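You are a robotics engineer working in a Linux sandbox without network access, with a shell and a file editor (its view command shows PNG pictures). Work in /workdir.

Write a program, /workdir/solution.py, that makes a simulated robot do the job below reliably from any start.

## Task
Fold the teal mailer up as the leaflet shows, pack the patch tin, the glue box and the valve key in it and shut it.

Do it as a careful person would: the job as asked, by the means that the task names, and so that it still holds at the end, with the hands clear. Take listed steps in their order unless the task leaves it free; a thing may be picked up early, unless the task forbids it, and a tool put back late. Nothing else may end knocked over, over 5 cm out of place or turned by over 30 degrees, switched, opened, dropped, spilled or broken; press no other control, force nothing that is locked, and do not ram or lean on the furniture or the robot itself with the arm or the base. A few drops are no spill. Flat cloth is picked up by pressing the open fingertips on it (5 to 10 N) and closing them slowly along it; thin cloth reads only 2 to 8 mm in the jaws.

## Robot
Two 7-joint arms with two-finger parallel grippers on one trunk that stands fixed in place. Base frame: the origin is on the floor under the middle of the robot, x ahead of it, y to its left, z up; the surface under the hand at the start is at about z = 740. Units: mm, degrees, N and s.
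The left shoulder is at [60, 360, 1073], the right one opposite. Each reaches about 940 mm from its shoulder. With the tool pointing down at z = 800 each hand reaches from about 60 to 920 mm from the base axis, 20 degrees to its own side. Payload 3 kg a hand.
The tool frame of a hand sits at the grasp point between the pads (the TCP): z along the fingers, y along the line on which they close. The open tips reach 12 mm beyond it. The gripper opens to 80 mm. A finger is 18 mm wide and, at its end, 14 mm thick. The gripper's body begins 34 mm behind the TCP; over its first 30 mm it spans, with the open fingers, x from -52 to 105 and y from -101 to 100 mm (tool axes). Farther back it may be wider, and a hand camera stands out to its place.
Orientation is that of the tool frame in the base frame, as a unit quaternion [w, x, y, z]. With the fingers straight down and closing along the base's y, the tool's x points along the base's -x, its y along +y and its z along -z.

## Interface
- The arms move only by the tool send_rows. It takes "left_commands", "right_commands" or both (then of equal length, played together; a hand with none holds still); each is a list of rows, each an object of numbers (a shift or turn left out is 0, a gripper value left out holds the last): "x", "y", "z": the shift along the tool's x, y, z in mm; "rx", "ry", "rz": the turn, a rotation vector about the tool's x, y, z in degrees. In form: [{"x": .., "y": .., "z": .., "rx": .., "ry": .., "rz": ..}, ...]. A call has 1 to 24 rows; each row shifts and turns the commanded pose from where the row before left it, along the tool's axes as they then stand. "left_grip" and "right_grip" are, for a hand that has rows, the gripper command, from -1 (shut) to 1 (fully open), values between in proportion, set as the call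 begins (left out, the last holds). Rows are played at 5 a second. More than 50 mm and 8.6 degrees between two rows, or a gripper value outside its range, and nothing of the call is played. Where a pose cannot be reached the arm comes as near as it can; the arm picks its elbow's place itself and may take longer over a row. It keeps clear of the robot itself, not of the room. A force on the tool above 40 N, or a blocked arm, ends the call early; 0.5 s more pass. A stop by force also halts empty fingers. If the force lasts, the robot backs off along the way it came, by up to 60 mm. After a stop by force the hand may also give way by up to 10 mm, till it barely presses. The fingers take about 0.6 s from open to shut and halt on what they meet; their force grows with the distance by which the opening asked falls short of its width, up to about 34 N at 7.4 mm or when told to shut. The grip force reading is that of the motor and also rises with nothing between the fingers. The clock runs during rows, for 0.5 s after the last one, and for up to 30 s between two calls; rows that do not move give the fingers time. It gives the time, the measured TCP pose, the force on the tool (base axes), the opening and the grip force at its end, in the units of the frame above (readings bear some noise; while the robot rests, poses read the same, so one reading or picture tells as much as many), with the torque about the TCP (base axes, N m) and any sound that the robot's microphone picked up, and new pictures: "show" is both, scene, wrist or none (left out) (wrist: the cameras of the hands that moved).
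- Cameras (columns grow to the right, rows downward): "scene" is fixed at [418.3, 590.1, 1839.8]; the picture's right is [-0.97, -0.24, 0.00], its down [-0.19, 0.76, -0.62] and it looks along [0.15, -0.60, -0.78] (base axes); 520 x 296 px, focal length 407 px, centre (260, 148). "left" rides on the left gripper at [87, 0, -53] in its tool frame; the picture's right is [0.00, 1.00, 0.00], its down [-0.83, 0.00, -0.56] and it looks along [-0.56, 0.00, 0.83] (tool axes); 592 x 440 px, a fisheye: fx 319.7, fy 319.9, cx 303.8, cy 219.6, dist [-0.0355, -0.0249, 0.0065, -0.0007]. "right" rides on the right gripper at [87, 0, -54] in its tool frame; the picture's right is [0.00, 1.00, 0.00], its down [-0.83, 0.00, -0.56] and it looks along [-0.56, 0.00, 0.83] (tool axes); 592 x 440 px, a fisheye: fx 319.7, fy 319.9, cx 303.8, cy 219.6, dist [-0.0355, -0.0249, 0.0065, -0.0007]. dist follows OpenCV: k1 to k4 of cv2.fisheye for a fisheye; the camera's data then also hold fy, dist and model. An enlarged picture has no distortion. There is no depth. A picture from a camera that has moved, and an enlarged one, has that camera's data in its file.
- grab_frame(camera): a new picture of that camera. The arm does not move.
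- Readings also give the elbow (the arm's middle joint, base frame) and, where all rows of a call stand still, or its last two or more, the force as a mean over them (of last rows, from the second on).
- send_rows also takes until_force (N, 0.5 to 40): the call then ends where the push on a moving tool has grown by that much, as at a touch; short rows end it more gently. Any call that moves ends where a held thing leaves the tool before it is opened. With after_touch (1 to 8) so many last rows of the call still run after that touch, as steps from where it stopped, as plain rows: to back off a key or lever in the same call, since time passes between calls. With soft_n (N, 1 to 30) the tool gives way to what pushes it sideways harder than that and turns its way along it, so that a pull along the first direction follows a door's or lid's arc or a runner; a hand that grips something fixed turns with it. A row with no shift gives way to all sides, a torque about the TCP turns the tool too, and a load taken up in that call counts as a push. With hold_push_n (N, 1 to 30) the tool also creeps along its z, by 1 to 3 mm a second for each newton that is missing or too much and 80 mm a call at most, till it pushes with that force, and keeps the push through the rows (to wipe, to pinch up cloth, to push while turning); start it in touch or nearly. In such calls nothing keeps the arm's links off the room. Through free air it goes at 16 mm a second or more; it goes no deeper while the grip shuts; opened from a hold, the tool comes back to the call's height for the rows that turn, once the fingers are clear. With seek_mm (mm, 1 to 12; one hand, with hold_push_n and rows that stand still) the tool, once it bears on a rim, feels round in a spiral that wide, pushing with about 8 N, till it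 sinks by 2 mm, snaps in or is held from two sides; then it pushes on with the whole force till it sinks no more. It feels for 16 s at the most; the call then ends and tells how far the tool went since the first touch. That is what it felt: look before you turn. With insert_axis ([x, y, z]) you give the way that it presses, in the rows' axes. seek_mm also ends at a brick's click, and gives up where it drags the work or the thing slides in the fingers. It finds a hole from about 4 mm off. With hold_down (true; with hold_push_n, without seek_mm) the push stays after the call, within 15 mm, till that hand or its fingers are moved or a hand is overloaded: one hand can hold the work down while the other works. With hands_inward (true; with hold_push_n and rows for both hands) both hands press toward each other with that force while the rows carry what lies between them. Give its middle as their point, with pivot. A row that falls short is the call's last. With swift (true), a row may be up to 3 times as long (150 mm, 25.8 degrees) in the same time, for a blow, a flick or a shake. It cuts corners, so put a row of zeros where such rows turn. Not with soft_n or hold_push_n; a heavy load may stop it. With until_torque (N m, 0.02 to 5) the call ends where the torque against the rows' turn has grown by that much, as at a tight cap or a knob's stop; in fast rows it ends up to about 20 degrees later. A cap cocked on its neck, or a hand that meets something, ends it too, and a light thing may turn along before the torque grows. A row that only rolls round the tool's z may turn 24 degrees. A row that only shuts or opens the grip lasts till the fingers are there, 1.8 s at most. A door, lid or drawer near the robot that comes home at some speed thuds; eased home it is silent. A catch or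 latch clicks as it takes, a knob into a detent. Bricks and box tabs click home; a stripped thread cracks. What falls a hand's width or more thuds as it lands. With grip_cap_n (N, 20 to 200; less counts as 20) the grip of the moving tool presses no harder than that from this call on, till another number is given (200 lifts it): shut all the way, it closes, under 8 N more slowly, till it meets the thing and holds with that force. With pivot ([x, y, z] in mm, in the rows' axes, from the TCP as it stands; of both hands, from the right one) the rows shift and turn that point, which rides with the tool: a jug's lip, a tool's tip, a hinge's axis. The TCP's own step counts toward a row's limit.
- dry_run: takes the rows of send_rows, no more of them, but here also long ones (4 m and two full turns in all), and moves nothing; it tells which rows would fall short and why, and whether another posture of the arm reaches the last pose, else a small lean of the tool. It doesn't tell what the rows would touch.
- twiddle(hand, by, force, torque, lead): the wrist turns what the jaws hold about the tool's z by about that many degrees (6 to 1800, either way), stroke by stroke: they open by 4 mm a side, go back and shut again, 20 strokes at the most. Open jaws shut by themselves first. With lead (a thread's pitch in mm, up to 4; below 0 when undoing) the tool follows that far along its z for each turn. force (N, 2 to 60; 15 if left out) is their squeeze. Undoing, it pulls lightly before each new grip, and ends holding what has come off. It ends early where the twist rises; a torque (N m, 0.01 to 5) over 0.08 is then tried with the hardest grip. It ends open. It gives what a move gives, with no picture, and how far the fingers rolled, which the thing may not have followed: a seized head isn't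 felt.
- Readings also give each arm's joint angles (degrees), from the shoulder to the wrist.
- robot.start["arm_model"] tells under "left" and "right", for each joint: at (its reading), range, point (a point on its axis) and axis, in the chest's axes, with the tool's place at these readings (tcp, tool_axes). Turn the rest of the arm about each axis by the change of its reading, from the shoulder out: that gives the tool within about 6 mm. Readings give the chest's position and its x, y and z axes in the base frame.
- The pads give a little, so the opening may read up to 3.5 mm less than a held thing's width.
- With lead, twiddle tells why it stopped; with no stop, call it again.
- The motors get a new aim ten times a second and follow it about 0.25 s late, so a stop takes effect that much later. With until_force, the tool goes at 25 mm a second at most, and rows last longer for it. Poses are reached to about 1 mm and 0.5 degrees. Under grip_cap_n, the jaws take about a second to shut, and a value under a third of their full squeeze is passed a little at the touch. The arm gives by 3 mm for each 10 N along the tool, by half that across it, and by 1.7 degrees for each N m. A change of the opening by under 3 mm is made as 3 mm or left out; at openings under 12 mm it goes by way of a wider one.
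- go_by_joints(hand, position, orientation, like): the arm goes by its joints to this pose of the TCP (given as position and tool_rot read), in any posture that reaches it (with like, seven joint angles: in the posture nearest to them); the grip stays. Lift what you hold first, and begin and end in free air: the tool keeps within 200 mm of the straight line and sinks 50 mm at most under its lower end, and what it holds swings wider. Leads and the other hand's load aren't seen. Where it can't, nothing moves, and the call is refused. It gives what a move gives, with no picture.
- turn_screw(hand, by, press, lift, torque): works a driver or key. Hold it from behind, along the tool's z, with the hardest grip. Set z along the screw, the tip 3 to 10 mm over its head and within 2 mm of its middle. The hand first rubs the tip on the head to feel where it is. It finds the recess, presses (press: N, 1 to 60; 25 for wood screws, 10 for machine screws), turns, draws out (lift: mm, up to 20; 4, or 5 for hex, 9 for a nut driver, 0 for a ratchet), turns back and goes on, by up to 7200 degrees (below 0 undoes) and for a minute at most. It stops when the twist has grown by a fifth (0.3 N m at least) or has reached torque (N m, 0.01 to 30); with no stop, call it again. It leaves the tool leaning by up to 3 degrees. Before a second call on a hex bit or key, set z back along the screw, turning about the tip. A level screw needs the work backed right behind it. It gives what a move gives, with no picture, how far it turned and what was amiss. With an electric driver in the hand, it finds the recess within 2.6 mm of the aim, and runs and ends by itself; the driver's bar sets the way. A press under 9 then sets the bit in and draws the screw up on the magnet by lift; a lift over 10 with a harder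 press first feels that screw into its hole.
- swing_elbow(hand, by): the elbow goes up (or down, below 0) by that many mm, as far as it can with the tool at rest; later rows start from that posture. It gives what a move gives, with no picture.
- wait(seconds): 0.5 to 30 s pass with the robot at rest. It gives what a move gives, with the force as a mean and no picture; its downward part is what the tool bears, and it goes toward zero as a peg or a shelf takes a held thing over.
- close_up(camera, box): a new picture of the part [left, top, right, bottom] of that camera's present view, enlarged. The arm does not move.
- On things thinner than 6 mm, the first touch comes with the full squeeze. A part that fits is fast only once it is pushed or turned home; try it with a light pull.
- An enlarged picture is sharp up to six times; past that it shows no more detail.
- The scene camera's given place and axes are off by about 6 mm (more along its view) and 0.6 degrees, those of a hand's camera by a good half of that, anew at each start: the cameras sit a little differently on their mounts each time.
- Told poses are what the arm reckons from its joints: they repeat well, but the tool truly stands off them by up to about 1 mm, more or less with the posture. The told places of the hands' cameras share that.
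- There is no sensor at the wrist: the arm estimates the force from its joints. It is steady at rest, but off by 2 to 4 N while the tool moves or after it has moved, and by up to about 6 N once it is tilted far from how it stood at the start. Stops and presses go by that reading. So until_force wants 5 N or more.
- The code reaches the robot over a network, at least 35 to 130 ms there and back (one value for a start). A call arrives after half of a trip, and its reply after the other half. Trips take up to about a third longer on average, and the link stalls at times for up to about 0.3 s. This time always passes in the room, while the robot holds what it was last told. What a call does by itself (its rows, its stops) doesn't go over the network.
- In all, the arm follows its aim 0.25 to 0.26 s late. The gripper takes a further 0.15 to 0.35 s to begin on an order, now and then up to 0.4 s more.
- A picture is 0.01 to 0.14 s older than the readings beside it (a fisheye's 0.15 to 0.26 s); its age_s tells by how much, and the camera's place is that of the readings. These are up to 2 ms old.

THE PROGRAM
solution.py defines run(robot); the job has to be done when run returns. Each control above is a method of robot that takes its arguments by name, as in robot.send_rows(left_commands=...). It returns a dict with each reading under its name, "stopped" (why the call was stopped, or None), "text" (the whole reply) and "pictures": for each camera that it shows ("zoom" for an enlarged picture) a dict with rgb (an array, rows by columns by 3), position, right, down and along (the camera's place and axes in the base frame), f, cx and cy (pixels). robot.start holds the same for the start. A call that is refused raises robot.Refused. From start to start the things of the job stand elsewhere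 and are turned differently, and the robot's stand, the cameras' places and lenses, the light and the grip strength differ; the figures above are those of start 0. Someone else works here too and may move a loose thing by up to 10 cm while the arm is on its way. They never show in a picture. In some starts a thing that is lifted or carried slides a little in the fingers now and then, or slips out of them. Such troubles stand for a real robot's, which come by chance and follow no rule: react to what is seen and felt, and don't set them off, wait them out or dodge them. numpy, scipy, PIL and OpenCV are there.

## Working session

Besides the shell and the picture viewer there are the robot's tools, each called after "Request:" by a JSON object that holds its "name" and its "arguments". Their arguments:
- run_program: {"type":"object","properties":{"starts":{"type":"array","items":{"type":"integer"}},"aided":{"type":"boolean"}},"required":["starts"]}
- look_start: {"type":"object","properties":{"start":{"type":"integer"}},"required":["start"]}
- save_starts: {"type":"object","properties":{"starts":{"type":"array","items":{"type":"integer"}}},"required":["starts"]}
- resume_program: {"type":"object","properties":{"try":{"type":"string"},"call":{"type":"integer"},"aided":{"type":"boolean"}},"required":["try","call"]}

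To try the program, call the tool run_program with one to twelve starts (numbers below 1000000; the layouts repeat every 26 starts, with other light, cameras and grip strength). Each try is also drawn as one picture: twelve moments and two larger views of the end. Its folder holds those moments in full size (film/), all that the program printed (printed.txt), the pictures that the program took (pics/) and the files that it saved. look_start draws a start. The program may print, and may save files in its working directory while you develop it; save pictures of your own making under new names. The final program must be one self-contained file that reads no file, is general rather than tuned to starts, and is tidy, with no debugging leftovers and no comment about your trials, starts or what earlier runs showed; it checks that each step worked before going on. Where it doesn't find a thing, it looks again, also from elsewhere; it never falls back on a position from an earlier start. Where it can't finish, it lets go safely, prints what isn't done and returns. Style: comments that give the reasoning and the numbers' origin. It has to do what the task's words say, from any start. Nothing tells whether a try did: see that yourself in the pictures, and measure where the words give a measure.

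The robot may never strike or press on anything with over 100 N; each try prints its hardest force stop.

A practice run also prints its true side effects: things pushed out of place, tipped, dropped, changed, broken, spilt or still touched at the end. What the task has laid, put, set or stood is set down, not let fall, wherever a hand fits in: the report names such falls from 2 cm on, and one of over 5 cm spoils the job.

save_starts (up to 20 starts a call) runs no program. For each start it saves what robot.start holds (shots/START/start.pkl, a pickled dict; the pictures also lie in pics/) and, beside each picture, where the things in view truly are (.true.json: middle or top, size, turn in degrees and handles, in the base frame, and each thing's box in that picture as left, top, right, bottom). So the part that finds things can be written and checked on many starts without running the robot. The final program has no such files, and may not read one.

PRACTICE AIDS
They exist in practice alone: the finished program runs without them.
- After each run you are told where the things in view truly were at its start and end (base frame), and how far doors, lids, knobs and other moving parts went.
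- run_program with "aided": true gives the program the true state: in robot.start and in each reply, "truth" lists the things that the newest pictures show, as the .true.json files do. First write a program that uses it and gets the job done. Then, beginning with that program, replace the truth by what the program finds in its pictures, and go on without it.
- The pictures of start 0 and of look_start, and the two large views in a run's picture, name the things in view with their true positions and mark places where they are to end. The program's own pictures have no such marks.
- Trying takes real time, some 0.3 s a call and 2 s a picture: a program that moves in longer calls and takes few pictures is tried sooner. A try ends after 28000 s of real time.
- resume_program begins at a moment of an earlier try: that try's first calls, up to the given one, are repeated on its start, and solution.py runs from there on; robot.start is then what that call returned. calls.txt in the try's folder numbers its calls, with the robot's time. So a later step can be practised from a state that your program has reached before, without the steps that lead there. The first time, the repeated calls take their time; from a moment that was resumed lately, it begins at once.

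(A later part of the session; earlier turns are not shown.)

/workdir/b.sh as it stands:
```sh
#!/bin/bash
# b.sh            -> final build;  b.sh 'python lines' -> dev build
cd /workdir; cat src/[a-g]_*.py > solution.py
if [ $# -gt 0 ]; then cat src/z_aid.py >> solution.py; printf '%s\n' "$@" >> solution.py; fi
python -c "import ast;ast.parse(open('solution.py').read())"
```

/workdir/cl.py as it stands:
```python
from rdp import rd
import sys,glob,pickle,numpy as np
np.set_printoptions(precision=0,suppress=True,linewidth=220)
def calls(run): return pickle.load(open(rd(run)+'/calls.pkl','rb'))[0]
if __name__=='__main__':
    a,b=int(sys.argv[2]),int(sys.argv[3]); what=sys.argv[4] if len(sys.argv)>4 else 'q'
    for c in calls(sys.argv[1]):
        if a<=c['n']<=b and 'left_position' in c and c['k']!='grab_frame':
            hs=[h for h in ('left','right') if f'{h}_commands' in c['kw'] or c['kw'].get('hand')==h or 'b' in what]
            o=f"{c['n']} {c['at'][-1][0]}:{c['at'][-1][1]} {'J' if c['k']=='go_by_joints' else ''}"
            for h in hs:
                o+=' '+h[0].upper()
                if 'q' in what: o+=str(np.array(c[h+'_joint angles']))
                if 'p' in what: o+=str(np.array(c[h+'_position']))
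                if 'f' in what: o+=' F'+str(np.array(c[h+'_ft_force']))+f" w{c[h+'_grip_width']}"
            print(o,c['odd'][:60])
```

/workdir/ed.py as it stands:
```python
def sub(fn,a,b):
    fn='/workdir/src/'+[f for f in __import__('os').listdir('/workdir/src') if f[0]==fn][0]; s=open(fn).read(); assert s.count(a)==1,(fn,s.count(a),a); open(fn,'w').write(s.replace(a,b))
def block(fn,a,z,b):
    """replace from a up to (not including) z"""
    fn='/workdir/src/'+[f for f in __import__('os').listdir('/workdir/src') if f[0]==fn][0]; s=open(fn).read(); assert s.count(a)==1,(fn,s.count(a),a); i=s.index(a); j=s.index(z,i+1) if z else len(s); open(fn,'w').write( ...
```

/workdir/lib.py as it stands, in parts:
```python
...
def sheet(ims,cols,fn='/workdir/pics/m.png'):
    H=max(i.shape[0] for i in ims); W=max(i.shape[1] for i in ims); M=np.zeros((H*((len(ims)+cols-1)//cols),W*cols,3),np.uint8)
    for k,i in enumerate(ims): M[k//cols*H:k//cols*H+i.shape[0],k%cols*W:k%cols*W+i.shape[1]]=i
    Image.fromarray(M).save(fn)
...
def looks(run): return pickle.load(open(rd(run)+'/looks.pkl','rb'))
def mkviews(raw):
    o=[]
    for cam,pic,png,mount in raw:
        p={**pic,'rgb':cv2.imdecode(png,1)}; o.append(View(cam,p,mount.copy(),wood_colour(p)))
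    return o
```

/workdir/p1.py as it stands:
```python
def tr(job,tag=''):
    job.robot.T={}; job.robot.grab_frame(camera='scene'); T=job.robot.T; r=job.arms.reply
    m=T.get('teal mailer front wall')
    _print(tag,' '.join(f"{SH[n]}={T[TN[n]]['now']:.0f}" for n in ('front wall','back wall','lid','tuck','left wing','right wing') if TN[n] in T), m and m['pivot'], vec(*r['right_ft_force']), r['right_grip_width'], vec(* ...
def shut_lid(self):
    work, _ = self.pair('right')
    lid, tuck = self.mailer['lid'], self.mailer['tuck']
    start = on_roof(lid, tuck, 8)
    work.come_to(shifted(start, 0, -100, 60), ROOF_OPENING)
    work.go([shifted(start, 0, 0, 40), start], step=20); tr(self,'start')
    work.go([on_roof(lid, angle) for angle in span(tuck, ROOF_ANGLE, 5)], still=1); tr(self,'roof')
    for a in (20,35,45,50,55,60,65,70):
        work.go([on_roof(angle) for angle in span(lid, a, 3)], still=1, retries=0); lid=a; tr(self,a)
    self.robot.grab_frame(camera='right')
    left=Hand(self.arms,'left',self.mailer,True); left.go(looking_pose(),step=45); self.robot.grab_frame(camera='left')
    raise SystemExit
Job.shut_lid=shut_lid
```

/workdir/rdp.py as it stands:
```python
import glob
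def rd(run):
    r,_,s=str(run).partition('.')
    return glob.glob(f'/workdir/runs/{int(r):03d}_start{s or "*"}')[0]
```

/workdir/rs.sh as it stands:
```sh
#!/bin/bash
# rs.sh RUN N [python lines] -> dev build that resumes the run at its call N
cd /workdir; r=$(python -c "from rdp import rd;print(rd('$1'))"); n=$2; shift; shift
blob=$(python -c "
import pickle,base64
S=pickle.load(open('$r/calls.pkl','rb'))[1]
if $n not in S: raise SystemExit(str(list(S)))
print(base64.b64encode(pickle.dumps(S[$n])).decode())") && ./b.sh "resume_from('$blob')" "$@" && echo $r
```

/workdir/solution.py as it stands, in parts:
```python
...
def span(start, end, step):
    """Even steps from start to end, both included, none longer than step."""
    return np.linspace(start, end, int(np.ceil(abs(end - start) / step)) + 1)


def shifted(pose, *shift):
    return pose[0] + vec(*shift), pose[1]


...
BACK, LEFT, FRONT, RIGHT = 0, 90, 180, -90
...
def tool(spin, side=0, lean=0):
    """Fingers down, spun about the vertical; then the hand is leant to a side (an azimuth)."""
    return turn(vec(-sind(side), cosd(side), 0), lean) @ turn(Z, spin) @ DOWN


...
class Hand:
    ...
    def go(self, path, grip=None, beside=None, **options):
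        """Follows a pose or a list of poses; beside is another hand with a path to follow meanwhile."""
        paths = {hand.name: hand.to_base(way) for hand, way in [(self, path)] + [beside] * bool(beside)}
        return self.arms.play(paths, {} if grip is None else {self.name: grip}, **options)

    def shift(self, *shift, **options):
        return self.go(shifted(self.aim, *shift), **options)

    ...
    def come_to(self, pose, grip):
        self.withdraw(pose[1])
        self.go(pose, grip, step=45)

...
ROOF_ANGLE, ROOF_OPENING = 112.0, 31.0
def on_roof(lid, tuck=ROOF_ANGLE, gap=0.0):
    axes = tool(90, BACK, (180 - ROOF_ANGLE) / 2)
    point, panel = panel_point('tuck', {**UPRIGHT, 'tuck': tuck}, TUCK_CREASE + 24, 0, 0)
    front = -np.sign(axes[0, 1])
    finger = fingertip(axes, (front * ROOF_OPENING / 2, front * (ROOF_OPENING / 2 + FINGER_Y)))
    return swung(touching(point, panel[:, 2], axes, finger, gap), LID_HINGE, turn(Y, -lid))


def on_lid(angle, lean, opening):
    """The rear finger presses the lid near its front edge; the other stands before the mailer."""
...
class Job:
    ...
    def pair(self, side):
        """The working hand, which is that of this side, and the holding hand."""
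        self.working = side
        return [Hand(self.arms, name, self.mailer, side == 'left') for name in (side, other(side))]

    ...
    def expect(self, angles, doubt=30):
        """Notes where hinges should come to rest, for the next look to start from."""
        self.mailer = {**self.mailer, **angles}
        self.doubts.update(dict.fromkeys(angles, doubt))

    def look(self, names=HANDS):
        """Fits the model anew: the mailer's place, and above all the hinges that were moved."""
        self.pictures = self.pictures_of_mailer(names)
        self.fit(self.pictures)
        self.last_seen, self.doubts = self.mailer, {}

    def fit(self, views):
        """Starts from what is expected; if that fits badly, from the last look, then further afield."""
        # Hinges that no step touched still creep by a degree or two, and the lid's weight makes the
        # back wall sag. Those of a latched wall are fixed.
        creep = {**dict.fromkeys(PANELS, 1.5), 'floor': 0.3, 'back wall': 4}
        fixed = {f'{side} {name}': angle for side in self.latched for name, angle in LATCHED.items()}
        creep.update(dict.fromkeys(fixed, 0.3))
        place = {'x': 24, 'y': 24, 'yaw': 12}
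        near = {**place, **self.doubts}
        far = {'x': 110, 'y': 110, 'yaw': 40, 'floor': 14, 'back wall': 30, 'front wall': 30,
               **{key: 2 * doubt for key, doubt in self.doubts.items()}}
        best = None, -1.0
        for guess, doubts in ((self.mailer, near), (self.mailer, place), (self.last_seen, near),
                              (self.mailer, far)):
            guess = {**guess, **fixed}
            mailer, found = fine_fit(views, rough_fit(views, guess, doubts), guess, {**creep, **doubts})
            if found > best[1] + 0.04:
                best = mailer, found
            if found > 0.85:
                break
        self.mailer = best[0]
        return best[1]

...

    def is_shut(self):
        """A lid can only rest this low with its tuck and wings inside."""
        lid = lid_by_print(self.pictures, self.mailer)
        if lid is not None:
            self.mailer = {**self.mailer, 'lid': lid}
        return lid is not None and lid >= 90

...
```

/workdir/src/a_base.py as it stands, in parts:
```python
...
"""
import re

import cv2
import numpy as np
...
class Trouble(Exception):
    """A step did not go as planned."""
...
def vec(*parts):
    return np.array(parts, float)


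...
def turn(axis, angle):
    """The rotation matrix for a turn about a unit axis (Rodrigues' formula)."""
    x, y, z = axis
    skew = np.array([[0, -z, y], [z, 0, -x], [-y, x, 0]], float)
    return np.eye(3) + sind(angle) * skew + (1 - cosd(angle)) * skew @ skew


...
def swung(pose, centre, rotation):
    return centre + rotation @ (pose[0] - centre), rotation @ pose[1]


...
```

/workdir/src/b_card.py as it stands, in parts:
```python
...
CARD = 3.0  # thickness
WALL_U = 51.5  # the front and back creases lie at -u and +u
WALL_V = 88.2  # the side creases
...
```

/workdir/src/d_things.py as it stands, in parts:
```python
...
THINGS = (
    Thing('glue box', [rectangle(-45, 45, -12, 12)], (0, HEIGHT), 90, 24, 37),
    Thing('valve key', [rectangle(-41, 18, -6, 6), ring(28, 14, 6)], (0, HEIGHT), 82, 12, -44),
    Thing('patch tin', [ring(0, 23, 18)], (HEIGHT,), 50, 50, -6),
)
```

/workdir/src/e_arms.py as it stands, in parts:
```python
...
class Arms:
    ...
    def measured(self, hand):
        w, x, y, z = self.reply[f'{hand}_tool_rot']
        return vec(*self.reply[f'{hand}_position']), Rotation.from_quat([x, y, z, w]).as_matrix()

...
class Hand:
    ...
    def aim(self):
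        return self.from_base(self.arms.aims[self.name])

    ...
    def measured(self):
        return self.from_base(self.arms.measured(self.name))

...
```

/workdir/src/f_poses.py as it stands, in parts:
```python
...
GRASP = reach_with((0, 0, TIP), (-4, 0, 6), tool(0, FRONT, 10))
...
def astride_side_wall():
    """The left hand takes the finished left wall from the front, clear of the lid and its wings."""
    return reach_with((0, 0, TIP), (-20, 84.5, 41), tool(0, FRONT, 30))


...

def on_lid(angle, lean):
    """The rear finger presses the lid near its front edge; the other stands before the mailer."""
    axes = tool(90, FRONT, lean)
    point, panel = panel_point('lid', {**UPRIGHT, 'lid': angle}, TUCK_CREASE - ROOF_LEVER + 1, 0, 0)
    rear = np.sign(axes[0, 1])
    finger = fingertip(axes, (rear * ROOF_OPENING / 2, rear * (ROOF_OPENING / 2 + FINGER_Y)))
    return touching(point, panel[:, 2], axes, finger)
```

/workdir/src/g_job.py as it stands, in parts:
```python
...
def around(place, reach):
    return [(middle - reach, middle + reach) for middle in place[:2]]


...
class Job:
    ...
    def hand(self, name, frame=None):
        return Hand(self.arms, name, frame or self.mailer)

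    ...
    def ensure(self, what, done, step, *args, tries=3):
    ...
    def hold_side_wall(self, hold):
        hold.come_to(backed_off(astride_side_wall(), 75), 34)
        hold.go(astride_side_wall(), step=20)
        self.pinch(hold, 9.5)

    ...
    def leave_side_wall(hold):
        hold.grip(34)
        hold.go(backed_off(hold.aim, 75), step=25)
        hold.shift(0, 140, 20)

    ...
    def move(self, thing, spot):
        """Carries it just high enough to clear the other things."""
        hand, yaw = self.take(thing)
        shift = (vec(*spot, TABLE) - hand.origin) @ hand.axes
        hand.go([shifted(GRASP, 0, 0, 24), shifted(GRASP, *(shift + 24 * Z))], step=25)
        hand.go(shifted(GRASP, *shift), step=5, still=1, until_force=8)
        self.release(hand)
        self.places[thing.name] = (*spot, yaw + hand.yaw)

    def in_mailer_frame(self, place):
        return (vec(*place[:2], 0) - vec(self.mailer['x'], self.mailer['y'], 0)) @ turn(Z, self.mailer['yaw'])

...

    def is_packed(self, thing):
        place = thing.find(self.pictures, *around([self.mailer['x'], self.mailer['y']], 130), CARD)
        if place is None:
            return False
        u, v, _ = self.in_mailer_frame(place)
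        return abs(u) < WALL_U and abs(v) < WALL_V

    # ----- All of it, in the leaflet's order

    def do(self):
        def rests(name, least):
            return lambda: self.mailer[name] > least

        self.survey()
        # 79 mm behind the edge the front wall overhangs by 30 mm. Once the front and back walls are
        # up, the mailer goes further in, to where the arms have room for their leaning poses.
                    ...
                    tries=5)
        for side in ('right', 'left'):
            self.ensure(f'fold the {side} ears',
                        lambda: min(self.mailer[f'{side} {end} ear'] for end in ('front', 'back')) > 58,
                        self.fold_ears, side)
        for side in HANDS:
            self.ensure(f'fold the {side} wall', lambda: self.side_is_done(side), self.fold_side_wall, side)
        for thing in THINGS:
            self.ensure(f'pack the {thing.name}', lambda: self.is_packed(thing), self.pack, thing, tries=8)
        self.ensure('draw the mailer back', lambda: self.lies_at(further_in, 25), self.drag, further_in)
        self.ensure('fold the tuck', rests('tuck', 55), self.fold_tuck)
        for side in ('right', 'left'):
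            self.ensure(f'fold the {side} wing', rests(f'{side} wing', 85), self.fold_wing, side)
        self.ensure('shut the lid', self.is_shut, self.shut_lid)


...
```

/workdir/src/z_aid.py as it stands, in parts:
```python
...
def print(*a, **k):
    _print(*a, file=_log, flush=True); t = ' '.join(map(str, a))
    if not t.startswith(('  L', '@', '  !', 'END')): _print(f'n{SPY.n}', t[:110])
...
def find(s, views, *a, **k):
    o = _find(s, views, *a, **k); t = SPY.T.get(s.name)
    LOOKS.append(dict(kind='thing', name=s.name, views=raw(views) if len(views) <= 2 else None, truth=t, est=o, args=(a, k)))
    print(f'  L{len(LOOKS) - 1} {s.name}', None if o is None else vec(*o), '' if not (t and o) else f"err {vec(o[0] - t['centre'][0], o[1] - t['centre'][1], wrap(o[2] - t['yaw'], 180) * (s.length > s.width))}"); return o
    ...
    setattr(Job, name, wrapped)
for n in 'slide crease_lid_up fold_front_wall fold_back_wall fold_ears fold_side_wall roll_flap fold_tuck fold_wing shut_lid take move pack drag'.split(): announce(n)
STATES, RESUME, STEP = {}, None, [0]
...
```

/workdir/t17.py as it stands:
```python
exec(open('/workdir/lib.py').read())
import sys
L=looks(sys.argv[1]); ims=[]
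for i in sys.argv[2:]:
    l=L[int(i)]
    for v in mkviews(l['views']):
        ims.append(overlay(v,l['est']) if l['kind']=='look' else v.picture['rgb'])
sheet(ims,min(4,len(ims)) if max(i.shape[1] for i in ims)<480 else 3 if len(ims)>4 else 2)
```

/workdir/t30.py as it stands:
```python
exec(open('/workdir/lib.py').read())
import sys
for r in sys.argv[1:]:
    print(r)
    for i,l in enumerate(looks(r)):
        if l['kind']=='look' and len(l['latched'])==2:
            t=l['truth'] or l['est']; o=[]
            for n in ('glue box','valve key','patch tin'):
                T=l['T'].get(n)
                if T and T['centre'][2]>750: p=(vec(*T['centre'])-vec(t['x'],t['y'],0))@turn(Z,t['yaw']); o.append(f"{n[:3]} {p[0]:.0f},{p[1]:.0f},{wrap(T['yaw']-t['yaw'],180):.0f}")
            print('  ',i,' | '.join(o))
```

```bash
cd /workdir && python cl.py 68.6 465 486 pf; python t17.py 68.6 38 39
```

```text
465 pictures_of_mailer:1145  L[546. 286. 970.] F[ 0. -1. -2.] w80.0 R[ 546. -295.  970.] F[-1.  1.  1.] w79.5 
466 withdraw:830 J L[546. 285. 971.] F[ 0.  1. -0.] w80.0 
467 come_to:834  L[511.  78. 857.] F[ 1.  2. -2.] w33.9 
468 hold_side_wall:1427  L[548.  80. 792.] F[ 0.  1. -1.] w33.9 
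469 pinch:1361  L[549.  79. 791.] F[ 0.  2. -2.] w9.4 
470 withdraw:830 J R[ 545. -296.  970.] F[-3.  1.  1.] w79.5 
471 come_to:834  R[ 682. -198.  889.] F[-3.  0.  3.] w49.6 
472 fold_wing:1477  R[ 682. -129.  859.] F[-4. -0.  3.] w49.6 
473 fold_wing:1479  R[628. -69. 859.] F[-3. -0.  2.] w49.8 
474 fold_wing:1480  R[624. -59. 859.] F[-3. -3.  2.] w9.9 
475 fold_wing:1481  
476 fold_wing:1482  R[628. -69. 859.] F[-3.  0.  1.] w49.8 
477 fold_wing:1483  R[ 633. -111.  858.] F[-3.  0.  2.] w49.8 
478 fold_wing:1484  R[ 633. -170.  859.] F[-3.  1.  1.] w49.8 
479 leave_side_wall:1432  L[549.  79. 792.] F[-0.  1. -1.] w33.4 
480 leave_side_wall:1433  L[511.  78. 856.] F[-0. -2. -3.] w33.4 
481 leave_side_wall:1434  L[509. 218. 877.] F[ 0. -1. -2.] w33.4 
482 withdraw:823  L[546. 284. 970.] F[ 0. -1. -3.] w79.7 
483 withdraw:830 J L[546. 284. 970.] F[ 0. -1. -0.] w79.7 
484 withdraw:823  R[ 546. -296.  970.] F[-1.  1.  2.] w79.8 
485 withdraw:830 J R[ 546. -295.  970.] F[0. 0. 1.] w79.8 
486 pictures_of_mailer:1142  L[ 534.  110. 1028.] F[-2.  0.  1.] w79.7 R[ 534. -121. 1028.] F[-0. -0.  1.] w79.8 
```

View /workdir/pics/m.png

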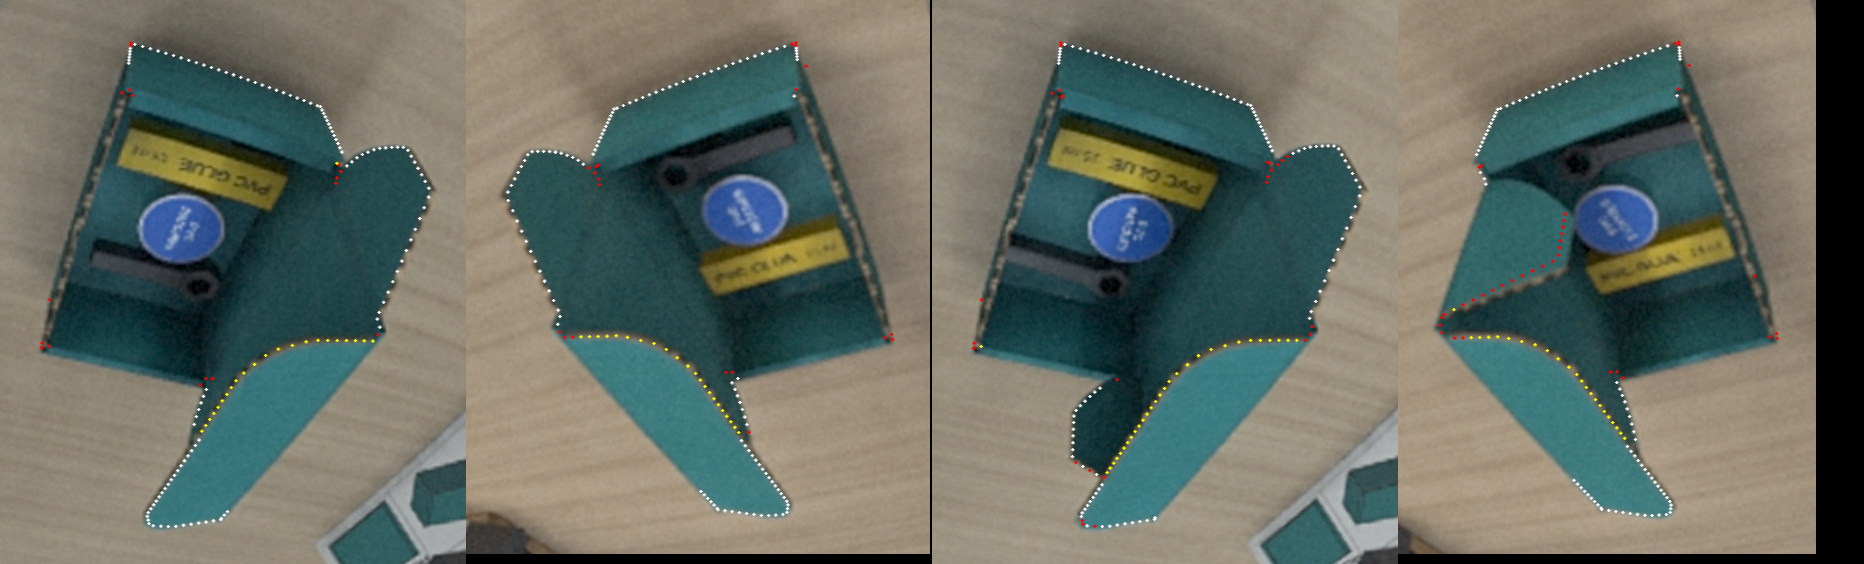

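```bash
cd /workdir && python - <<'E'
from ed import *
block('g','    def shut_lid(self):','    def is_shut(self):','''    def shut_lid(self):
        """Carries lid and tuck down together until the tuck is inside; then presses the lid home."""
        work, _ = self.pair('right')
        lid, tuck = self.mailer['lid'], self.mailer['tuck']
        self.expect({'lid': 91, 'tuck': 88}, 60)
        if lid < 66:
            start = on_roof(lid, tuck, 8)
            work.come_to(shifted(start, 0, -100, 60), ROOF_OPENING)
            work.go([shifted(start, 0, 0, 40), start], step=20)
            work.go([on_roof(lid, angle) for angle in span(tuck, ROOF_ANGLE, 5)], still=1)
            work.go([on_roof(angle) for angle in span(lid, 60, 3)], still=1, retries=0); tr(self, 60)
            work.go([on_roof(64)] + [on_lid(angle) for angle in (66, 68, 70)], still=2, retries=0); tr(self, 70)
        else:
            work.come_to(shifted(on_lid(70), 0, 0, 60), ROOF_OPENING)
            work.go(on_lid(70), step=10)
        work.go([on_lid(angle) for angle in range(72, 95, 2)], still=2, retries=0); tr(self, 94)
        work.shift(0, 0, 60); tr(self, 'free')

''')
sub('f','''def on_lid(angle, lean):
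    """The rear finger presses the lid near its front edge; the other stands before the mailer."""
    axes = tool(90, FRONT, lean)
''','''def on_lid(angle):
    """The rear finger presses the lid; the hand rights itself, so that the other clears the front wall."""
    axes = tool(90, FRONT, np.interp(angle, (64, 70, 76, 90), (30, 20, 8, -8)))
''')
sub('g','''        creep.update(dict.fromkeys(fixed, 0.3))''','''        if len(self.latched) == 2:
            fixed.update({'front wall': 89.5, 'back wall': 90})
        creep.update(dict.fromkeys(fixed, 0.3))''')
E
./rs.sh 68.6 513 && sed -n 1,4p p1.py >> solution.py; cat >> solution.py <<'E'
_sl=Job.shut_lid
def sl(job): job.look(); _sl(job); raise SystemExit
Job.shut_lid=sl
E
```

```text
/workdir/runs/068_start6
```

Request:
{"name": "resume_program", "arguments": {"try": "068_start6", "call": 513, "aided": true}}

```text
start 6: the program ran to its end; ended at 1079 s after 18 calls; force stops 0; side effects: none; picture: runs/071_start6/film.png
truly, at the start (base frame, mm): teal mailer middle [551.0, -71.0, 742.0], turned -103.0 degrees; patch tin middle [510.0, 188.0, 748.0], turned -118.0 degrees; teal mailer inside top [555.0, -72.0, 743.0], turned -103.0 degrees; glue box middle [543.0, -387.0, 748.0], turned 134.0 degrees; valve key middle [622.0, -283.0, 748.0], turned -71.0 degrees; teal mailer left inner wall middle [590.0, 106.0, 742.0], turned to -0.0 degrees (shut 90.0, open 0.0); teal mailer left wall top middle [583.0, 75.0, 742.0], turned to -0.0 degrees (shut 90.0, open 0.0); teal mailer left outer wall middle [576.0, 44.0, 742.0], turned to 0.0 degrees (shut 90.0, open 0.0); teal mailer left front ear middle [497.0, 51.0, 742.0], turned to 0.0 degrees (shut 90.0, open 0.0); teal mailer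 left back ear middle [651.0, 17.0, 742.0], turned to -0.0 degrees (shut 90.0, open 0.0); teal mailer right inner wall middle [511.0, -248.0, 742.0], turned to -0.0 degrees (shut 90.0, open 0.0); teal mailer right wall top middle [518.0, -217.0, 742.0], turned to -0.0 degrees (shut 90.0, open 0.0); teal mailer right outer wall middle [525.0, -186.0, 742.0], turned to 0.0 degrees (shut 90.0, open 0.0); teal mailer front wall middle [472.0, -54.0, 741.0], turned to -0.0 degrees (shut 90.0, open 0.0); teal mailer left lid wing middle [728.0, -10.0, 741.0], turned to 0.0 degrees (shut 90.0, open 0.0); teal mailer right back ear middle [605.0, -193.0, 741.0], turned to -0.0 degrees (shut 90.0, open 0.0)
truly, at the end (base frame, mm): teal mailer middle [563.0, -7.0, 741.0], turned -88.0 degrees; patch tin middle [581.0, -10.0, 751.0], turned -79.0 degrees; teal mailer inside top [567.0, -7.0, 743.0], turned -88.0 degrees; glue box middle [566.0, 31.0, 751.0], turned -178.0 degrees; valve key middle [558.0, -55.0, 751.0], turned 178.0 degrees; teal mailer lid middle [564.0, -7.0, 805.0], turned to 82.1 degrees (shut 90.0, open 0.0); teal mailer tuck flap middle [514.0, -8.0, 785.0], turned to 96.7 degrees (shut 90.0, open 0.0); teal mailer front wall middle [511.0, -8.0, 770.0], turned to 89.6 degrees (shut 90.0, open 0.0); teal mailer left wall top middle [561.0, 79.0, 800.0], turned to 81.7 degrees (shut 90.0, open 0.0); teal mailer right wall top middle [565.0, -92.0, 800.0], turned to 83.0 degrees (shut 90.0, open 0.0); teal mailer left lid wing middle [559.0, 66.0, 785.0], turned to 102.2 degrees (shut 90.0, open 0.0); teal mailer right lid wing middle [563.0, -79.0, 785.0], turned to 102.0 degrees (shut 90.0, open 0.0); teal mailer back wall middle [614.0, -5.0, 771.0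], turned to 91.3 degrees (shut 90.0, open 0.0); teal mailer left inner wall middle [561.0, 75.0, 772.0], turned to 97.5 degrees (shut 90.0, open 0.0); teal mailer right inner wall middle [565.0, -88.0, 772.0], turned to 96.2 degrees (shut 90.0, open 0.0); teal mailer left outer wall middle [561.0, 82.0, 771.0], turned to 89.6 degrees (shut 90.0, open 0.0)
truly, parts that move: teal mailer left inner wall turns from 90 (shut) to 0 (open) degrees: -0 at the start, -0 to 97.5 on the way, 97.5 at the end; teal mailer left wall top turns from 90 (shut) to 0 (open) degrees: -0 at the start, -0 to 81.7 on the way, 81.7 at the end; teal mailer left outer wall turns from 90 (shut) to 0 (open) degrees: 0 at the start, 0 to 89.6 on the way, 89.6 at the end; teal mailer left front ear turns from 90 (shut) to 0 (open) degrees: 0 at the start, 0 to 0 on the way, 0 at the end; teal mailer left back ear turns from 90 (shut) to 0 (open) degrees: -0 at the start, -0 to -0 on the way, -0 at the end; teal mailer right inner wall turns from 90 (shut) to 0 (open) degrees: -0 at the start, -0 to 96.2 on the way, 96.2 at the end; teal mailer right wall top turns from 90 (shut) to 0 (open) degrees: -0 at the start, -0 to 83 on the way, 83 at the end; teal mailer right outer wall turns from 90 (shut) to 0 (open) degrees: 0 at the start, 0 to 89.6 on the way, 89.6 at the end
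  c /= stddev[:, None]
60 F=90 B=91 lid=56 tuck=115 lw=102 rw=102 [523.0, -7.0, 741.0] [ 0.1 -1.3  5.5] 42.7 [-0.4  0.2 -0.5]
70 F=90 B=91 lid=68 tuck=104 lw=102 rw=102 [522.0, -8.0, 741.0] [-1.9  0.9  4.6] 42.1 [ 0.5  0.1 -0.5]
94 F=90 B=91 lid=82 tuck=97 lw=102 rw=102 [516.0, -8.0, 741.0] [ 1.6 -3.2 21.1] 41.9 [4.6 0.4 8.8]
free F=90 B=91 lid=82 tuck=97 lw=102 rw=102 [512.0, -8.0, 741.0] [-1.1  0.   2.3] 41.9 [ 0.6 -0.5 -1. ]
```

```bash
cd /workdir && python - <<'E'
from ed import *
block('g','    def shut_lid(self):','    def is_shut(self):','''    def settle(self):
        """Tips the mailer over its rear edge, so that the things slide to the back wall."""
        _, hold = self.pair('right')
        self.hold_side_wall(hold)
        for angles in (range(5, 51, 5), range(45, -1, -3)):
            hold.go([swung(astride_side_wall(), vec(WALL_U + CARD / 2, 0, 0), turn(Y, angle))
                     for angle in angles], still=3); tr(self, 'tilt')
        self.leave_side_wall(hold)

    def shut_lid(self):
        """Carries lid and tuck down together until the tuck is inside; then presses the lid home."""
        work, _ = self.pair('right')
        lid, tuck = self.mailer['lid'], self.mailer['tuck']
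        self.expect({'lid': 91, 'tuck': 88}, 60)
        if lid < 66:
            start = on_roof(lid, tuck, 8)
            work.come_to(shifted(start, 0, -100, 60), ROOF_OPENING)
            work.go([shifted(start, 0, 0, 40), start], step=20)
            work.go([on_roof(lid, angle) for angle in span(tuck, ROOF_ANGLE, 5)], still=1)
            work.go([on_roof(angle) for angle in span(lid, 43, 3)], retries=0)
            self.enter_tuck(work)
        else:
            work.come_to(shifted(on_lid(70), 0, 0, 60), ROOF_OPENING)
            work.go(on_lid(70), step=10)
        work.go([on_lid(angle) for angle in range(72, 95, 2)], still=2, retries=0)
        work.shift(0, 0, 60)

    @staticmethod
    def enter_tuck(work):
        """The tuck's end passes the front wall's top at 60°; if it lands there, it holds the hand up."""
        way = [on_roof(angle) for angle in range(43, 65, 3)] + [on_lid(angle) for angle in (66, 68, 70)]
        for further_back in (0, 4, 8):
            path = [shifted(pose, further_back, 0, 0) for pose in way]
            work.go(path, still=2, retries=0)
            if work.measured[0][2] - work.aim[0][2] < 4:
                return
            work.go(path[::-1])
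        raise Trouble('the tuck does not go in')

''')
block('g','    def is_packed(self, thing):','    # ----- All of it','''    def seen_inside(self, thing):
        """The thing's outline in the mailer frame, if the last look shows it in there."""
        place = thing.find(self.pictures, *around([self.mailer['x'], self.mailer['y']], 130), CARD)
        if place is None:
            return None
        u, v, _ = self.in_mailer_frame(place)
        outline = np.vstack(thing.parts) @ turn(Z, place[2] - self.mailer['yaw'])[:2, :2].T + (u, v)
        return outline if abs(u) < WALL_U and abs(v) < WALL_V else None

    def tuck_has_room(self):
        """Its inner face comes down at u = -47, to 6 mm over the floor; a look is good to 2 mm."""
        outlines = [self.seen_inside(thing) for thing in THINGS]
        return all(outline[:, 0].min() > -44.5 for outline in outlines if outline is not None)

''')
sub('g',"lambda: self.is_packed(thing), self.pack, thing, tries=8)","lambda: self.seen_inside(thing) is not None, self.pack,\n                        thing, tries=8)")
sub('g',"""        self.ensure('shut the lid',""","""        with suppress(Trouble):  # the lid is worth trying even so
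            self.ensure('make room for the tuck', self.tuck_has_room, self.settle, tries=2)
        self.ensure('shut the lid',""")
sub('a',"import re\n","import re\nfrom contextlib import suppress\n")
sub('d',"82, 12, -44)","82, 12, -41)")
sub('d',"50, 50, -6)","50, 50, -4)")
E
sed -i "s/shut_lid take move pack drag'/shut_lid take move pack drag settle'/" src/z_aid.py
cat > t32.py <<'E'
exec(open('/workdir/lib.py').read())
import sys
for r in sys.argv[1:]:
    L=[l for l in looks(r) if l['kind']=='look' and l['est']['left wing']>85 and l['est']['lid']<20]
    l=L[0]; V=mkviews(l['views']); m=l['est']; t=l['truth']; o=[]
    for th in THINGS:
        p=th.find(V,*[(c-130,c+130) for c in (m['x'],m['y'])],CARD); T=l['T'].get(th.name)
        def front(p,m): 
            c=(vec(*p[:2],0)-vec(m['x'],m['y'],0))@turn(Z,m['yaw']); return (np.vstack(th.parts)@turn(Z,p[2]-m['yaw'])[:2,:2].T+c[:2])[:,0].min()
        o.append(f"{th.name[:3]} {p and round(front(p,m),1)} / {T and round(front((*T['centre'][:2],T['yaw']),t),1)}")
    print(r,*o,sep=' | ')
E
python t32.py 68.0 68.3 68.6 68.9 68.10 68.11 68.12 68.13 67.2 67.5 67.8
```

```text
68.0 | glu -41.9 / -41.1 | val -33.4 / -35.0 | pat -14.3 / -13.8
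68.3 | glu -43.4 / -40.7 | val -35.7 / -35.7 | pat -16.0 / -16.2
68.6 | glu -41.7 / -40.5 | val -43.2 / -47.5 | pat -5.3 / -4.9
68.9 | glu -40.8 / -41.3 | val -33.8 / -33.9 | pat -14.0 / -14.3
68.10 | glu -42.1 / -41.1 | val -34.1 / -37.7 | pat -14.5 / -15.7
68.11 | glu -40.8 / -40.3 | val -35.4 / -35.5 | pat -15.5 / -16.2
68.12 | glu -42.1 / -41.2 | val -35.6 / -36.7 | pat -14.4 / -15.4
68.13 | glu -40.9 / -40.2 | val -34.3 / -34.8 | pat -14.9 / -15.8
67.2 | glu -42.6 / -41.1 | val -33.6 / -35.8 | pat -14.3 / -13.4
67.5 | glu -41.3 / -40.3 | val -34.2 / -33.8 | pat -14.9 / -13.7
67.8 | glu -42.1 / -41.4 | val -34.3 / -37.4 | pat -15.5 / -15.9
```

```bash
cd /workdir && python - <<'E'
from ed import *
block('g','    def seen_inside(self, thing):','    # ----- All of it','''    def seen_inside(self, thing):
        """The thing's u, if the last look shows it in the mailer."""
        place = thing.find(self.pictures, *around([self.mailer['x'], self.mailer['y']], 130), CARD)
        if place is None:
            return None
        u, v, _ = self.in_mailer_frame(place)
        return u if abs(u) < WALL_U and abs(v) < WALL_V else None

    def tuck_has_room(self):
        """It comes down at u = -47, lower than the things' tops; the longest reaches 45 mm each way."""
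        return all(u is None or u > 0 for u in map(self.seen_inside, THINGS))

''')
E
./rs.sh 68.6 513 && sed -n 1,4p p1.py >> solution.py; cat >> solution.py <<'E'
_room=Job.tuck_has_room
def room(job):
    if not job.pictures[0].lit.any(): job.look()
    return _room(job)
Job.tuck_has_room=room
E
```

```text
/workdir/runs/068_start6
```

Request:
{"name": "resume_program", "arguments": {"try": "068_start6", "call": 513, "aided": true}}

```text
start 6: the program ran to its end; ended at 1123 s after 39 calls; force stops 0; side effects: none; picture: runs/072_start6/film.png
truly, at the start (base frame, mm): teal mailer middle [551.0, -71.0, 742.0], turned -103.0 degrees; patch tin middle [510.0, 188.0, 748.0], turned -118.0 degrees; teal mailer inside top [555.0, -72.0, 743.0], turned -103.0 degrees; glue box middle [543.0, -387.0, 748.0], turned 134.0 degrees; valve key middle [622.0, -283.0, 748.0], turned -71.0 degrees; teal mailer left inner wall middle [590.0, 106.0, 742.0], turned to -0.0 degrees (shut 90.0, open 0.0); teal mailer left wall top middle [583.0, 75.0, 742.0], turned to -0.0 degrees (shut 90.0, open 0.0); teal mailer left outer wall middle [576.0, 44.0, 742.0], turned to 0.0 degrees (shut 90.0, open 0.0); teal mailer left front ear middle [497.0, 51.0, 742.0], turned to 0.0 degrees (shut 90.0, open 0.0); teal mailer left back ear middle [651.0, 17.0, 742.0], turned to -0.0 degrees (shut 90.0, open 0.0); teal mailer right inner wall middle [511.0, -248.0, 742.0], turned to -0.0 degrees (shut 90.0, open 0.0); teal mailer right wall top middle [518.0, -217.0, 742.0], turned to -0.0 degrees (shut 90.0, open 0.0); teal mailer right outer wall middle [525.0, -186.0, 742.0], turned to 0.0 degrees (shut 90.0, open 0.0); teal mailer front wall middle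 [472.0, -54.0, 741.0], turned to -0.0 degrees (shut 90.0, open 0.0); teal mailer left lid wing middle [728.0, -10.0, 741.0], turned to 0.0 degrees (shut 90.0, open 0.0); teal mailer right back ear middle [605.0, -193.0, 741.0], turned to -0.0 degrees (shut 90.0, open 0.0)
truly, at the end (base frame, mm): teal mailer left wall top middle [562.0, 77.0, 800.0], turned to 81.1 degrees (shut 90.0, open 0.0); teal mailer right wall top middle [569.0, -93.0, 800.0], turned to 83.0 degrees (shut 90.0, open 0.0); teal mailer left outer wall middle [562.0, 81.0, 771.0], turned to 89.6 degrees (shut 90.0, open 0.0); teal mailer right outer wall middle [569.0, -96.0, 771.0], turned to 89.6 degrees (shut 90.0, open 0.0); teal mailer left inner wall middle [562.0, 74.0, 772.0], turned to 98.1 degrees (shut 90.0, open 0.0); teal mailer right inner wall middle [569.0, -89.0, 772.0], turned to 96.2 degrees (shut 90.0, open 0.0); teal mailer left lid wing middle [563.0, 65.0, 778.0], turned to 102.2 degrees (shut 90.0, open 0.0); teal mailer lid middle [565.0, -8.0, 798.0], turned to 90.2 degrees (shut 90.0, open 0.0); teal mailer tuck flap middle [516.0, -10.0, 771.0], turned to 89.4 degrees (shut 90.0, open 0.0); teal mailer front wall middle [513.0, -10.0, 770.0], turned to 89.1 degrees (shut 90.0, open 0.0); teal mailer back wall middle [616.0, -6.0, 771.0], turned to 91.3 degrees (shut 90.0, open 0.0)
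truly, parts that move: teal mailer left inner wall turns from 90 (shut) to 0 (open) degrees: -0 at the start, -0 to 98.9 on the way, 98.1 at the end; teal mailer left wall top turns from 90 (shut) to 0 (open) degrees: -0 at the start, -0 to 82 on the way, 81.1 at the end; teal mailer left outer wall turns from 90 (shut) to 0 (open) degrees: 0 at the start, 0 to 89.9 on the way, 89.6 at the end; teal mailer left front ear turns from 90 (shut) to 0 (open) degrees: 0 at the start, 0 to 0 on the way, 0 at the end; teal mailer left back ear turns from 90 (shut) to 0 (open) degrees: -0 at the start, -0 to -0 on the way, -0 at the end; teal mailer right inner wall turns from 90 (shut) to 0 (open) degrees: -0 at the start, -0 to 96.2 on the way, 96.2 at the end; teal mailer right wall top turns from 90 (shut) to 0 (open) degrees: -0 at the start, -0 to 83 on the way, 83 at the end; teal mailer right outer wall turns from 90 (shut) to 0 (open) degrees: 0 at the start, 0 to 89.6 on the way, 89.6 at the end
tilt F=90 B=90 lid=-1 tuck=71 lw=102 [563.0, -8.0, 821.0] [-0.6 -0.2  0.6] 80.0 [-0.1  0.3 -0.1]
tilt F=90 B=90 lid=-1 tuck=71 lw=102 [525.0, -9.0, 742.0] [-1.3 -1.1  1.3] 80.0 [-0.1  0.4  0. ]
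n552 The mailer is folded, packed and shut.
```

```bash
cd /workdir && cat runs/072_start6/log.txt; python t30.py 72.6; python cl.py 72.6 535 552 pf; python cl.py 68.9 495 508 pf; python - <<'E'
exec(open('/workdir/lib.py').read())
L=[l for l in looks('72.6') if l['kind']=='look']
sheet([v.picture['rgb'][60:380,120:480] for l in L for v in mkviews(l['views'])],4)
E
```

```text
  L0 n519 q0.68 (575,-6,1) err [ 0.9 -0.5  0.2] 
  L1 glue box [579.1  30.  180.5] err [ 0.1 -1.  -0.5]
  L2 valve key [570.1 -51.9   1. ] err [ 1.1 -0.9  3. ]
@ settle  n519 1055s
  L3 n537 q0.76 (577,-8,2) err [ 0.8 -0.  -0.2] 
  L4 glue box [581.7  29.2 182. ] err [0.7 0.2 0. ]
  L5 valve key [589.4 -51.7   4. ] err [3.4 1.3 6. ]
  L6 patch tin [601.4  -9.8   0. ] err [-1.6 -0.8  0. ]
@ shut_lid  n537 1089s
  L7 n552 q0.53 (565,-8,2) err [ 0.8 -0.1  0.5] lid=90(+1) tuck=89(-1)
The mailer is folded, packed and shut.
END {'patch tin': ([591.0, -10.0, 751.0], -78.0, 0), 'glue box': ([568.0, 30.0, 751.0], -177.0, 0), 'valve key': ([574.0, -56.0, 751.0], 179.0, 0)}
72.6
   0 glu 5,37,-0 | val -7,-45,-3 | pat 18,-2,-80
   3 glu 5,37,0 | val 7,-45,-4 | pat 26,-2,-81
   7 glu 4,38,1 | val 7,-48,-3 | pat 25,-3,-80
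537 pictures_of_mailer:1147  L[546. 284. 970.] F[ 1. -2. -0.] w79.7 R[ 546. -297.  970.] F[-3.  0.  3.] w80.0 
538 withdraw:831 J R[ 548. -298.  970.] F[-1.  0.  3.] w80.0 
539 come_to:835  R[ 630. -106.  977.] F[-3.  0.  2.] w41.9 
540 shut_lid:1508  R[628.  -6. 917.] F[-2.  1.  4.] w41.9 
541 shut_lid:1509  R[622.  -6. 888.] F[-1.  1.  7.] w42.2 
542 shut_lid:1510  R[565.  -8. 861.] F[-1.  0.  6.] w42.6 
543 enter_tuck:1524  R[544.  -9. 830.] F[-2.  0.  2.] w42.1 
544 shut_lid:1515  R[535.  -8. 817.] F[1. 2. 5.] w42.2 
545 shut_lid:1516  R[535.  -9. 874.] F[-1.  0.  1.] w41.9 
546 withdraw:831 J L[549. 282. 970.] F[-1. -0. -2.] w79.7 
547 withdraw:824  R[ 548. -298.  969.] F[-3.  1.  2.] w80.0 
548 withdraw:831 J R[ 548. -297.  970.] F[-0.  1.  1.] w80.0 
549 pictures_of_mailer:1144  L[ 536.  107. 1029.] F[-2.  1. -1.] w79.7 R[ 536. -123. 1029.] F[0. 0. 3.] w80.0 
552 pictures_of_mailer:1147  L[548. 282. 971.] F[-2. -2. -0.] w79.7 R[ 547. -298.  970.] F[-2.  0.  1.] w80.0 
496 pictures_of_mailer:1145  L[546. 287. 970.] F[-0. -1. -1.] w79.8 R[ 546. -293.  970.] F[ 1. -1.  1.] w80.0 
497 withdraw:830 J R[ 547. -292.  970.] F[ 0. -1. -1.] w80.0 
498 come_to:834  R[ 632. -101.  976.] F[ 0. -1.  1.] w31.0 
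499 shut_lid:1495  R[630.   0. 916.] F[ 1. -1.  0.] w31.0 
500 shut_lid:1496  R[625.   0. 894.] F[ 0. -1.  4.] w31.3 
501 shut_lid:1497  R[539.  -2. 834.] F[2. 0. 4.] w31.6 
502 shut_lid:1497  R[538.  -3. 829.] F[ 2. -2.  4.] w31.3 
503 shut_lid:1498  R[538.  -2. 836.] F[ 1. -5.  3.] w31.0 
504 shut_lid:1501  R[533.  -2. 836.] F[ 2. -1.  4.] w40.0 
505 shut_lid:1502  R[524.  -2. 814.] F[ 1. -3.  7.] w40.0 
506 shut_lid:1504  R[523.  -2. 872.] F[ 1. -1. -0.] w40.0 
507 withdraw:830 J L[546. 288. 970.] F[ 1. -0. -0.] w79.8 
508 withdraw:823  R[ 546. -292.  969.] F[ 2. -0.  2.] w80.0 
```

View /workdir/pics/m.png

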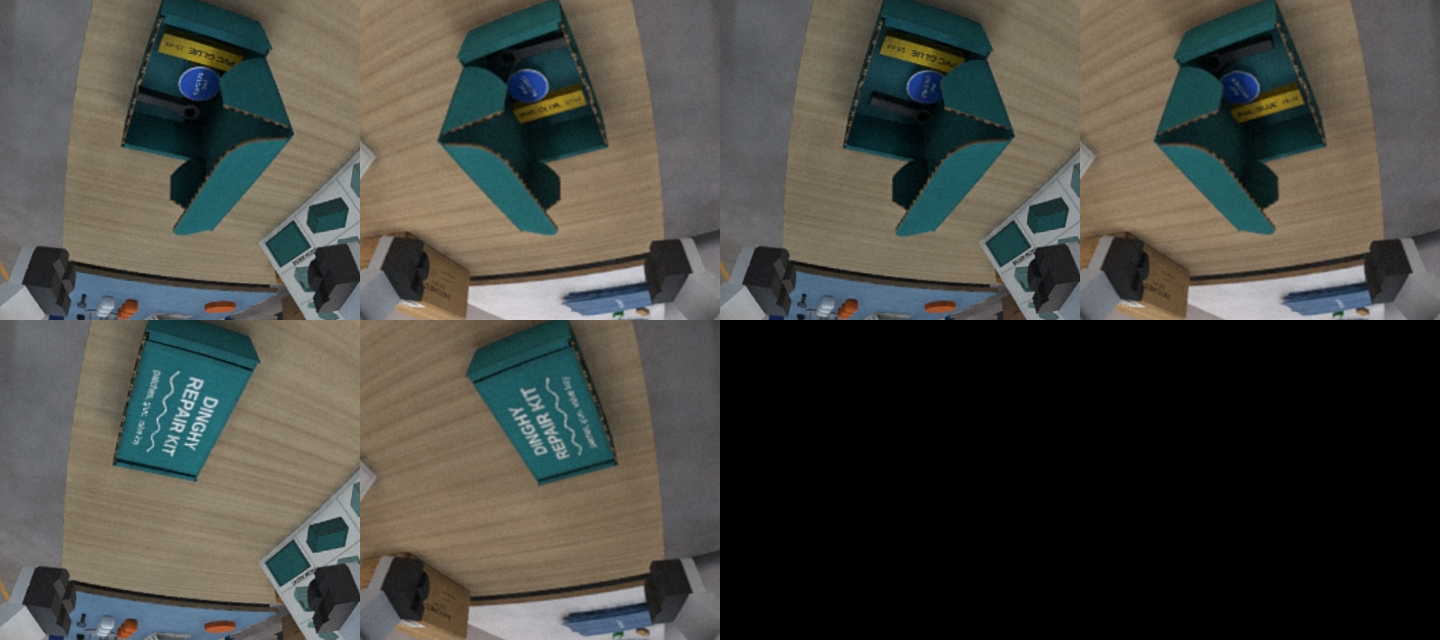

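```bash
cd /workdir && python - <<'E'
from ed import *
sub('g',"; tr(self, 'tilt')","")
sub('g',"range(72, 95, 2)], still=2","range(72, 97, 2)], still=2")
E
sed -n 5,12p runs/068_start13/log.txt; python cl.py 68.13 36 44 pf; grep -E "err \[ *-?[3-9]|err \[ *-?[0-9.]+ +-?[3-9]" runs/068_start1[02]/log.txt; grep -A7 "@ fold_back" runs/068_start3/log.txt | head -12;  python cl.py 68.3 176 183 pf
```

```text
@ move glue box n31 55s
@ take glue box n31 55s
  L4 glue box [ 511.3 -339.1  281. ] err [ 1.3 -1.1  0. ]
  ! 40 move:1612 stopped in row 6 (right hand): passed its limit at 40 N
  L5 n52 q0.97 (596,-60,-17) err [ 0.3 -0.2 -0.1] 
@ move valve key n52 88s
@ take valve key n52 88s
  L6 valve key [ 607.9 -337.2   65. ] err [-0.1 -0.2  1. ]
36 take:1546  R[ 513. -345.  778.] F[ 1. -1. -1.] w50.0 
37 take:1547  R[ 512. -346.  758.] F[ 2. -1.  1.] w50.0 
38 take:1549  R[ 512. -346.  758.] F[ 2. -1.  1.] w23.0 
39 move:1611  R[ 558. -451.  781.] F[ 0. -1.  1.] w23.0 
40 move:1612  R[ 558. -451.  758.] F[1. 0. 1.] w23.0 stopped in row 6 (right hand): the force on the tool passed 
41 move:1612  R[ 558. -451.  758.] F[2. 1. 2.] w23.0 
42 release:1558  R[ 558. -451.  758.] F[2. 1. 2.] w32.9 
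43 release:1559  R[ 557. -451.  788.] F[ 1. -0. -0.] w32.9 
44 release:1560  R[ 558. -451.  888.] F[ 2. -1. -0.] w32.9 
runs/068_start10/log.txt:  L42 n544 q0.55 (561,-0,2) err [ 5.7  0.8 -0.3] lid=91(-0) tuck~88
runs/068_start12/log.txt:  L42 n570 q0.48 (565,1,1) err [4.7 0.6 0.1] lid=91(-23) tuck~111
@ fold_back_wall  n170 318s
  ! 179 fold_back_wall:1306 stopped in row 24 (left hand): passed its limit at 40 N
  L14 n200 q0.96 (430,27,0) err [-1.   0.3 -0. ] tip=0(+1) rfe=-18(+16) B~24 lid~2
@ fold_back_wall  n200 389s
  ! 209 fold_back_wall:1306 stopped in row 22 (left hand): passed its limit at 40 N
  L15 n230 q0.91 (427,28,2) err [-1.3  0.3 -0.1] tip=0(+0) lid=1(+0) rfe=-18(+16) B~68
@ slide  n230 458s
  ! 235 slide:1239 stopped in row 4 (left hand): passed its limit at 40 N
  ! 236 slide:1239 stopped in row 5 (left hand): passed its limit at 40 N
  ! 237 slide:1239 stopped in row 10 (left hand): passed its limit at 40 N
  L16 n249 q0.93 (551,11,4) err [-1.6  0.1 -0.1] rfe=-18(+15)
176 press:842  L[423.  26. 755.] F[-2.  4. 17.] w80.0 
177 fold_back_wall:1304  R[ 655. -103.  770.] F[-1. -2.  0.] w0.0 
178 fold_back_wall:1305  R[657. -58. 758.] F[ 0. -2. -0.] w0.0 
179 fold_back_wall:1306  R[632. -58. 831.] F[-1. -1. -1.] w0.0 stopped in row 24 (left hand): the force on the tool passed 
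180 fold_back_wall:1306  L[425.  25. 754.] F[ 2.  1. 17.] w80.0 R[639. -58. 818.] F[-1. -1.  0.] w0.0 
181 lift:850  L[422.  26. 764.] F[ 0. -1. -0.] w80.0 
182 lift:851  L[422.  26. 858.] F[ 1. -1. -1.] w80.0 
183 withdraw:823  L[488. 316. 969.] F[ 0. -1. -0.] w80.0 
```

```bash
cd /workdir && python - <<'E'
from ed import *
sub('g',"""        hand.go(shifted(GRASP, *shift), step=5, still=1, until_force=8)
""","""        hand.go([shifted(GRASP, *(shift + height * Z)) for height in (5, 3.5, 2, 1, 0.3)], step=5, still=1,
                until_force=8)
""")
E
./b.sh 'USE_TRUTH=False'
```

```text
(no output)
```

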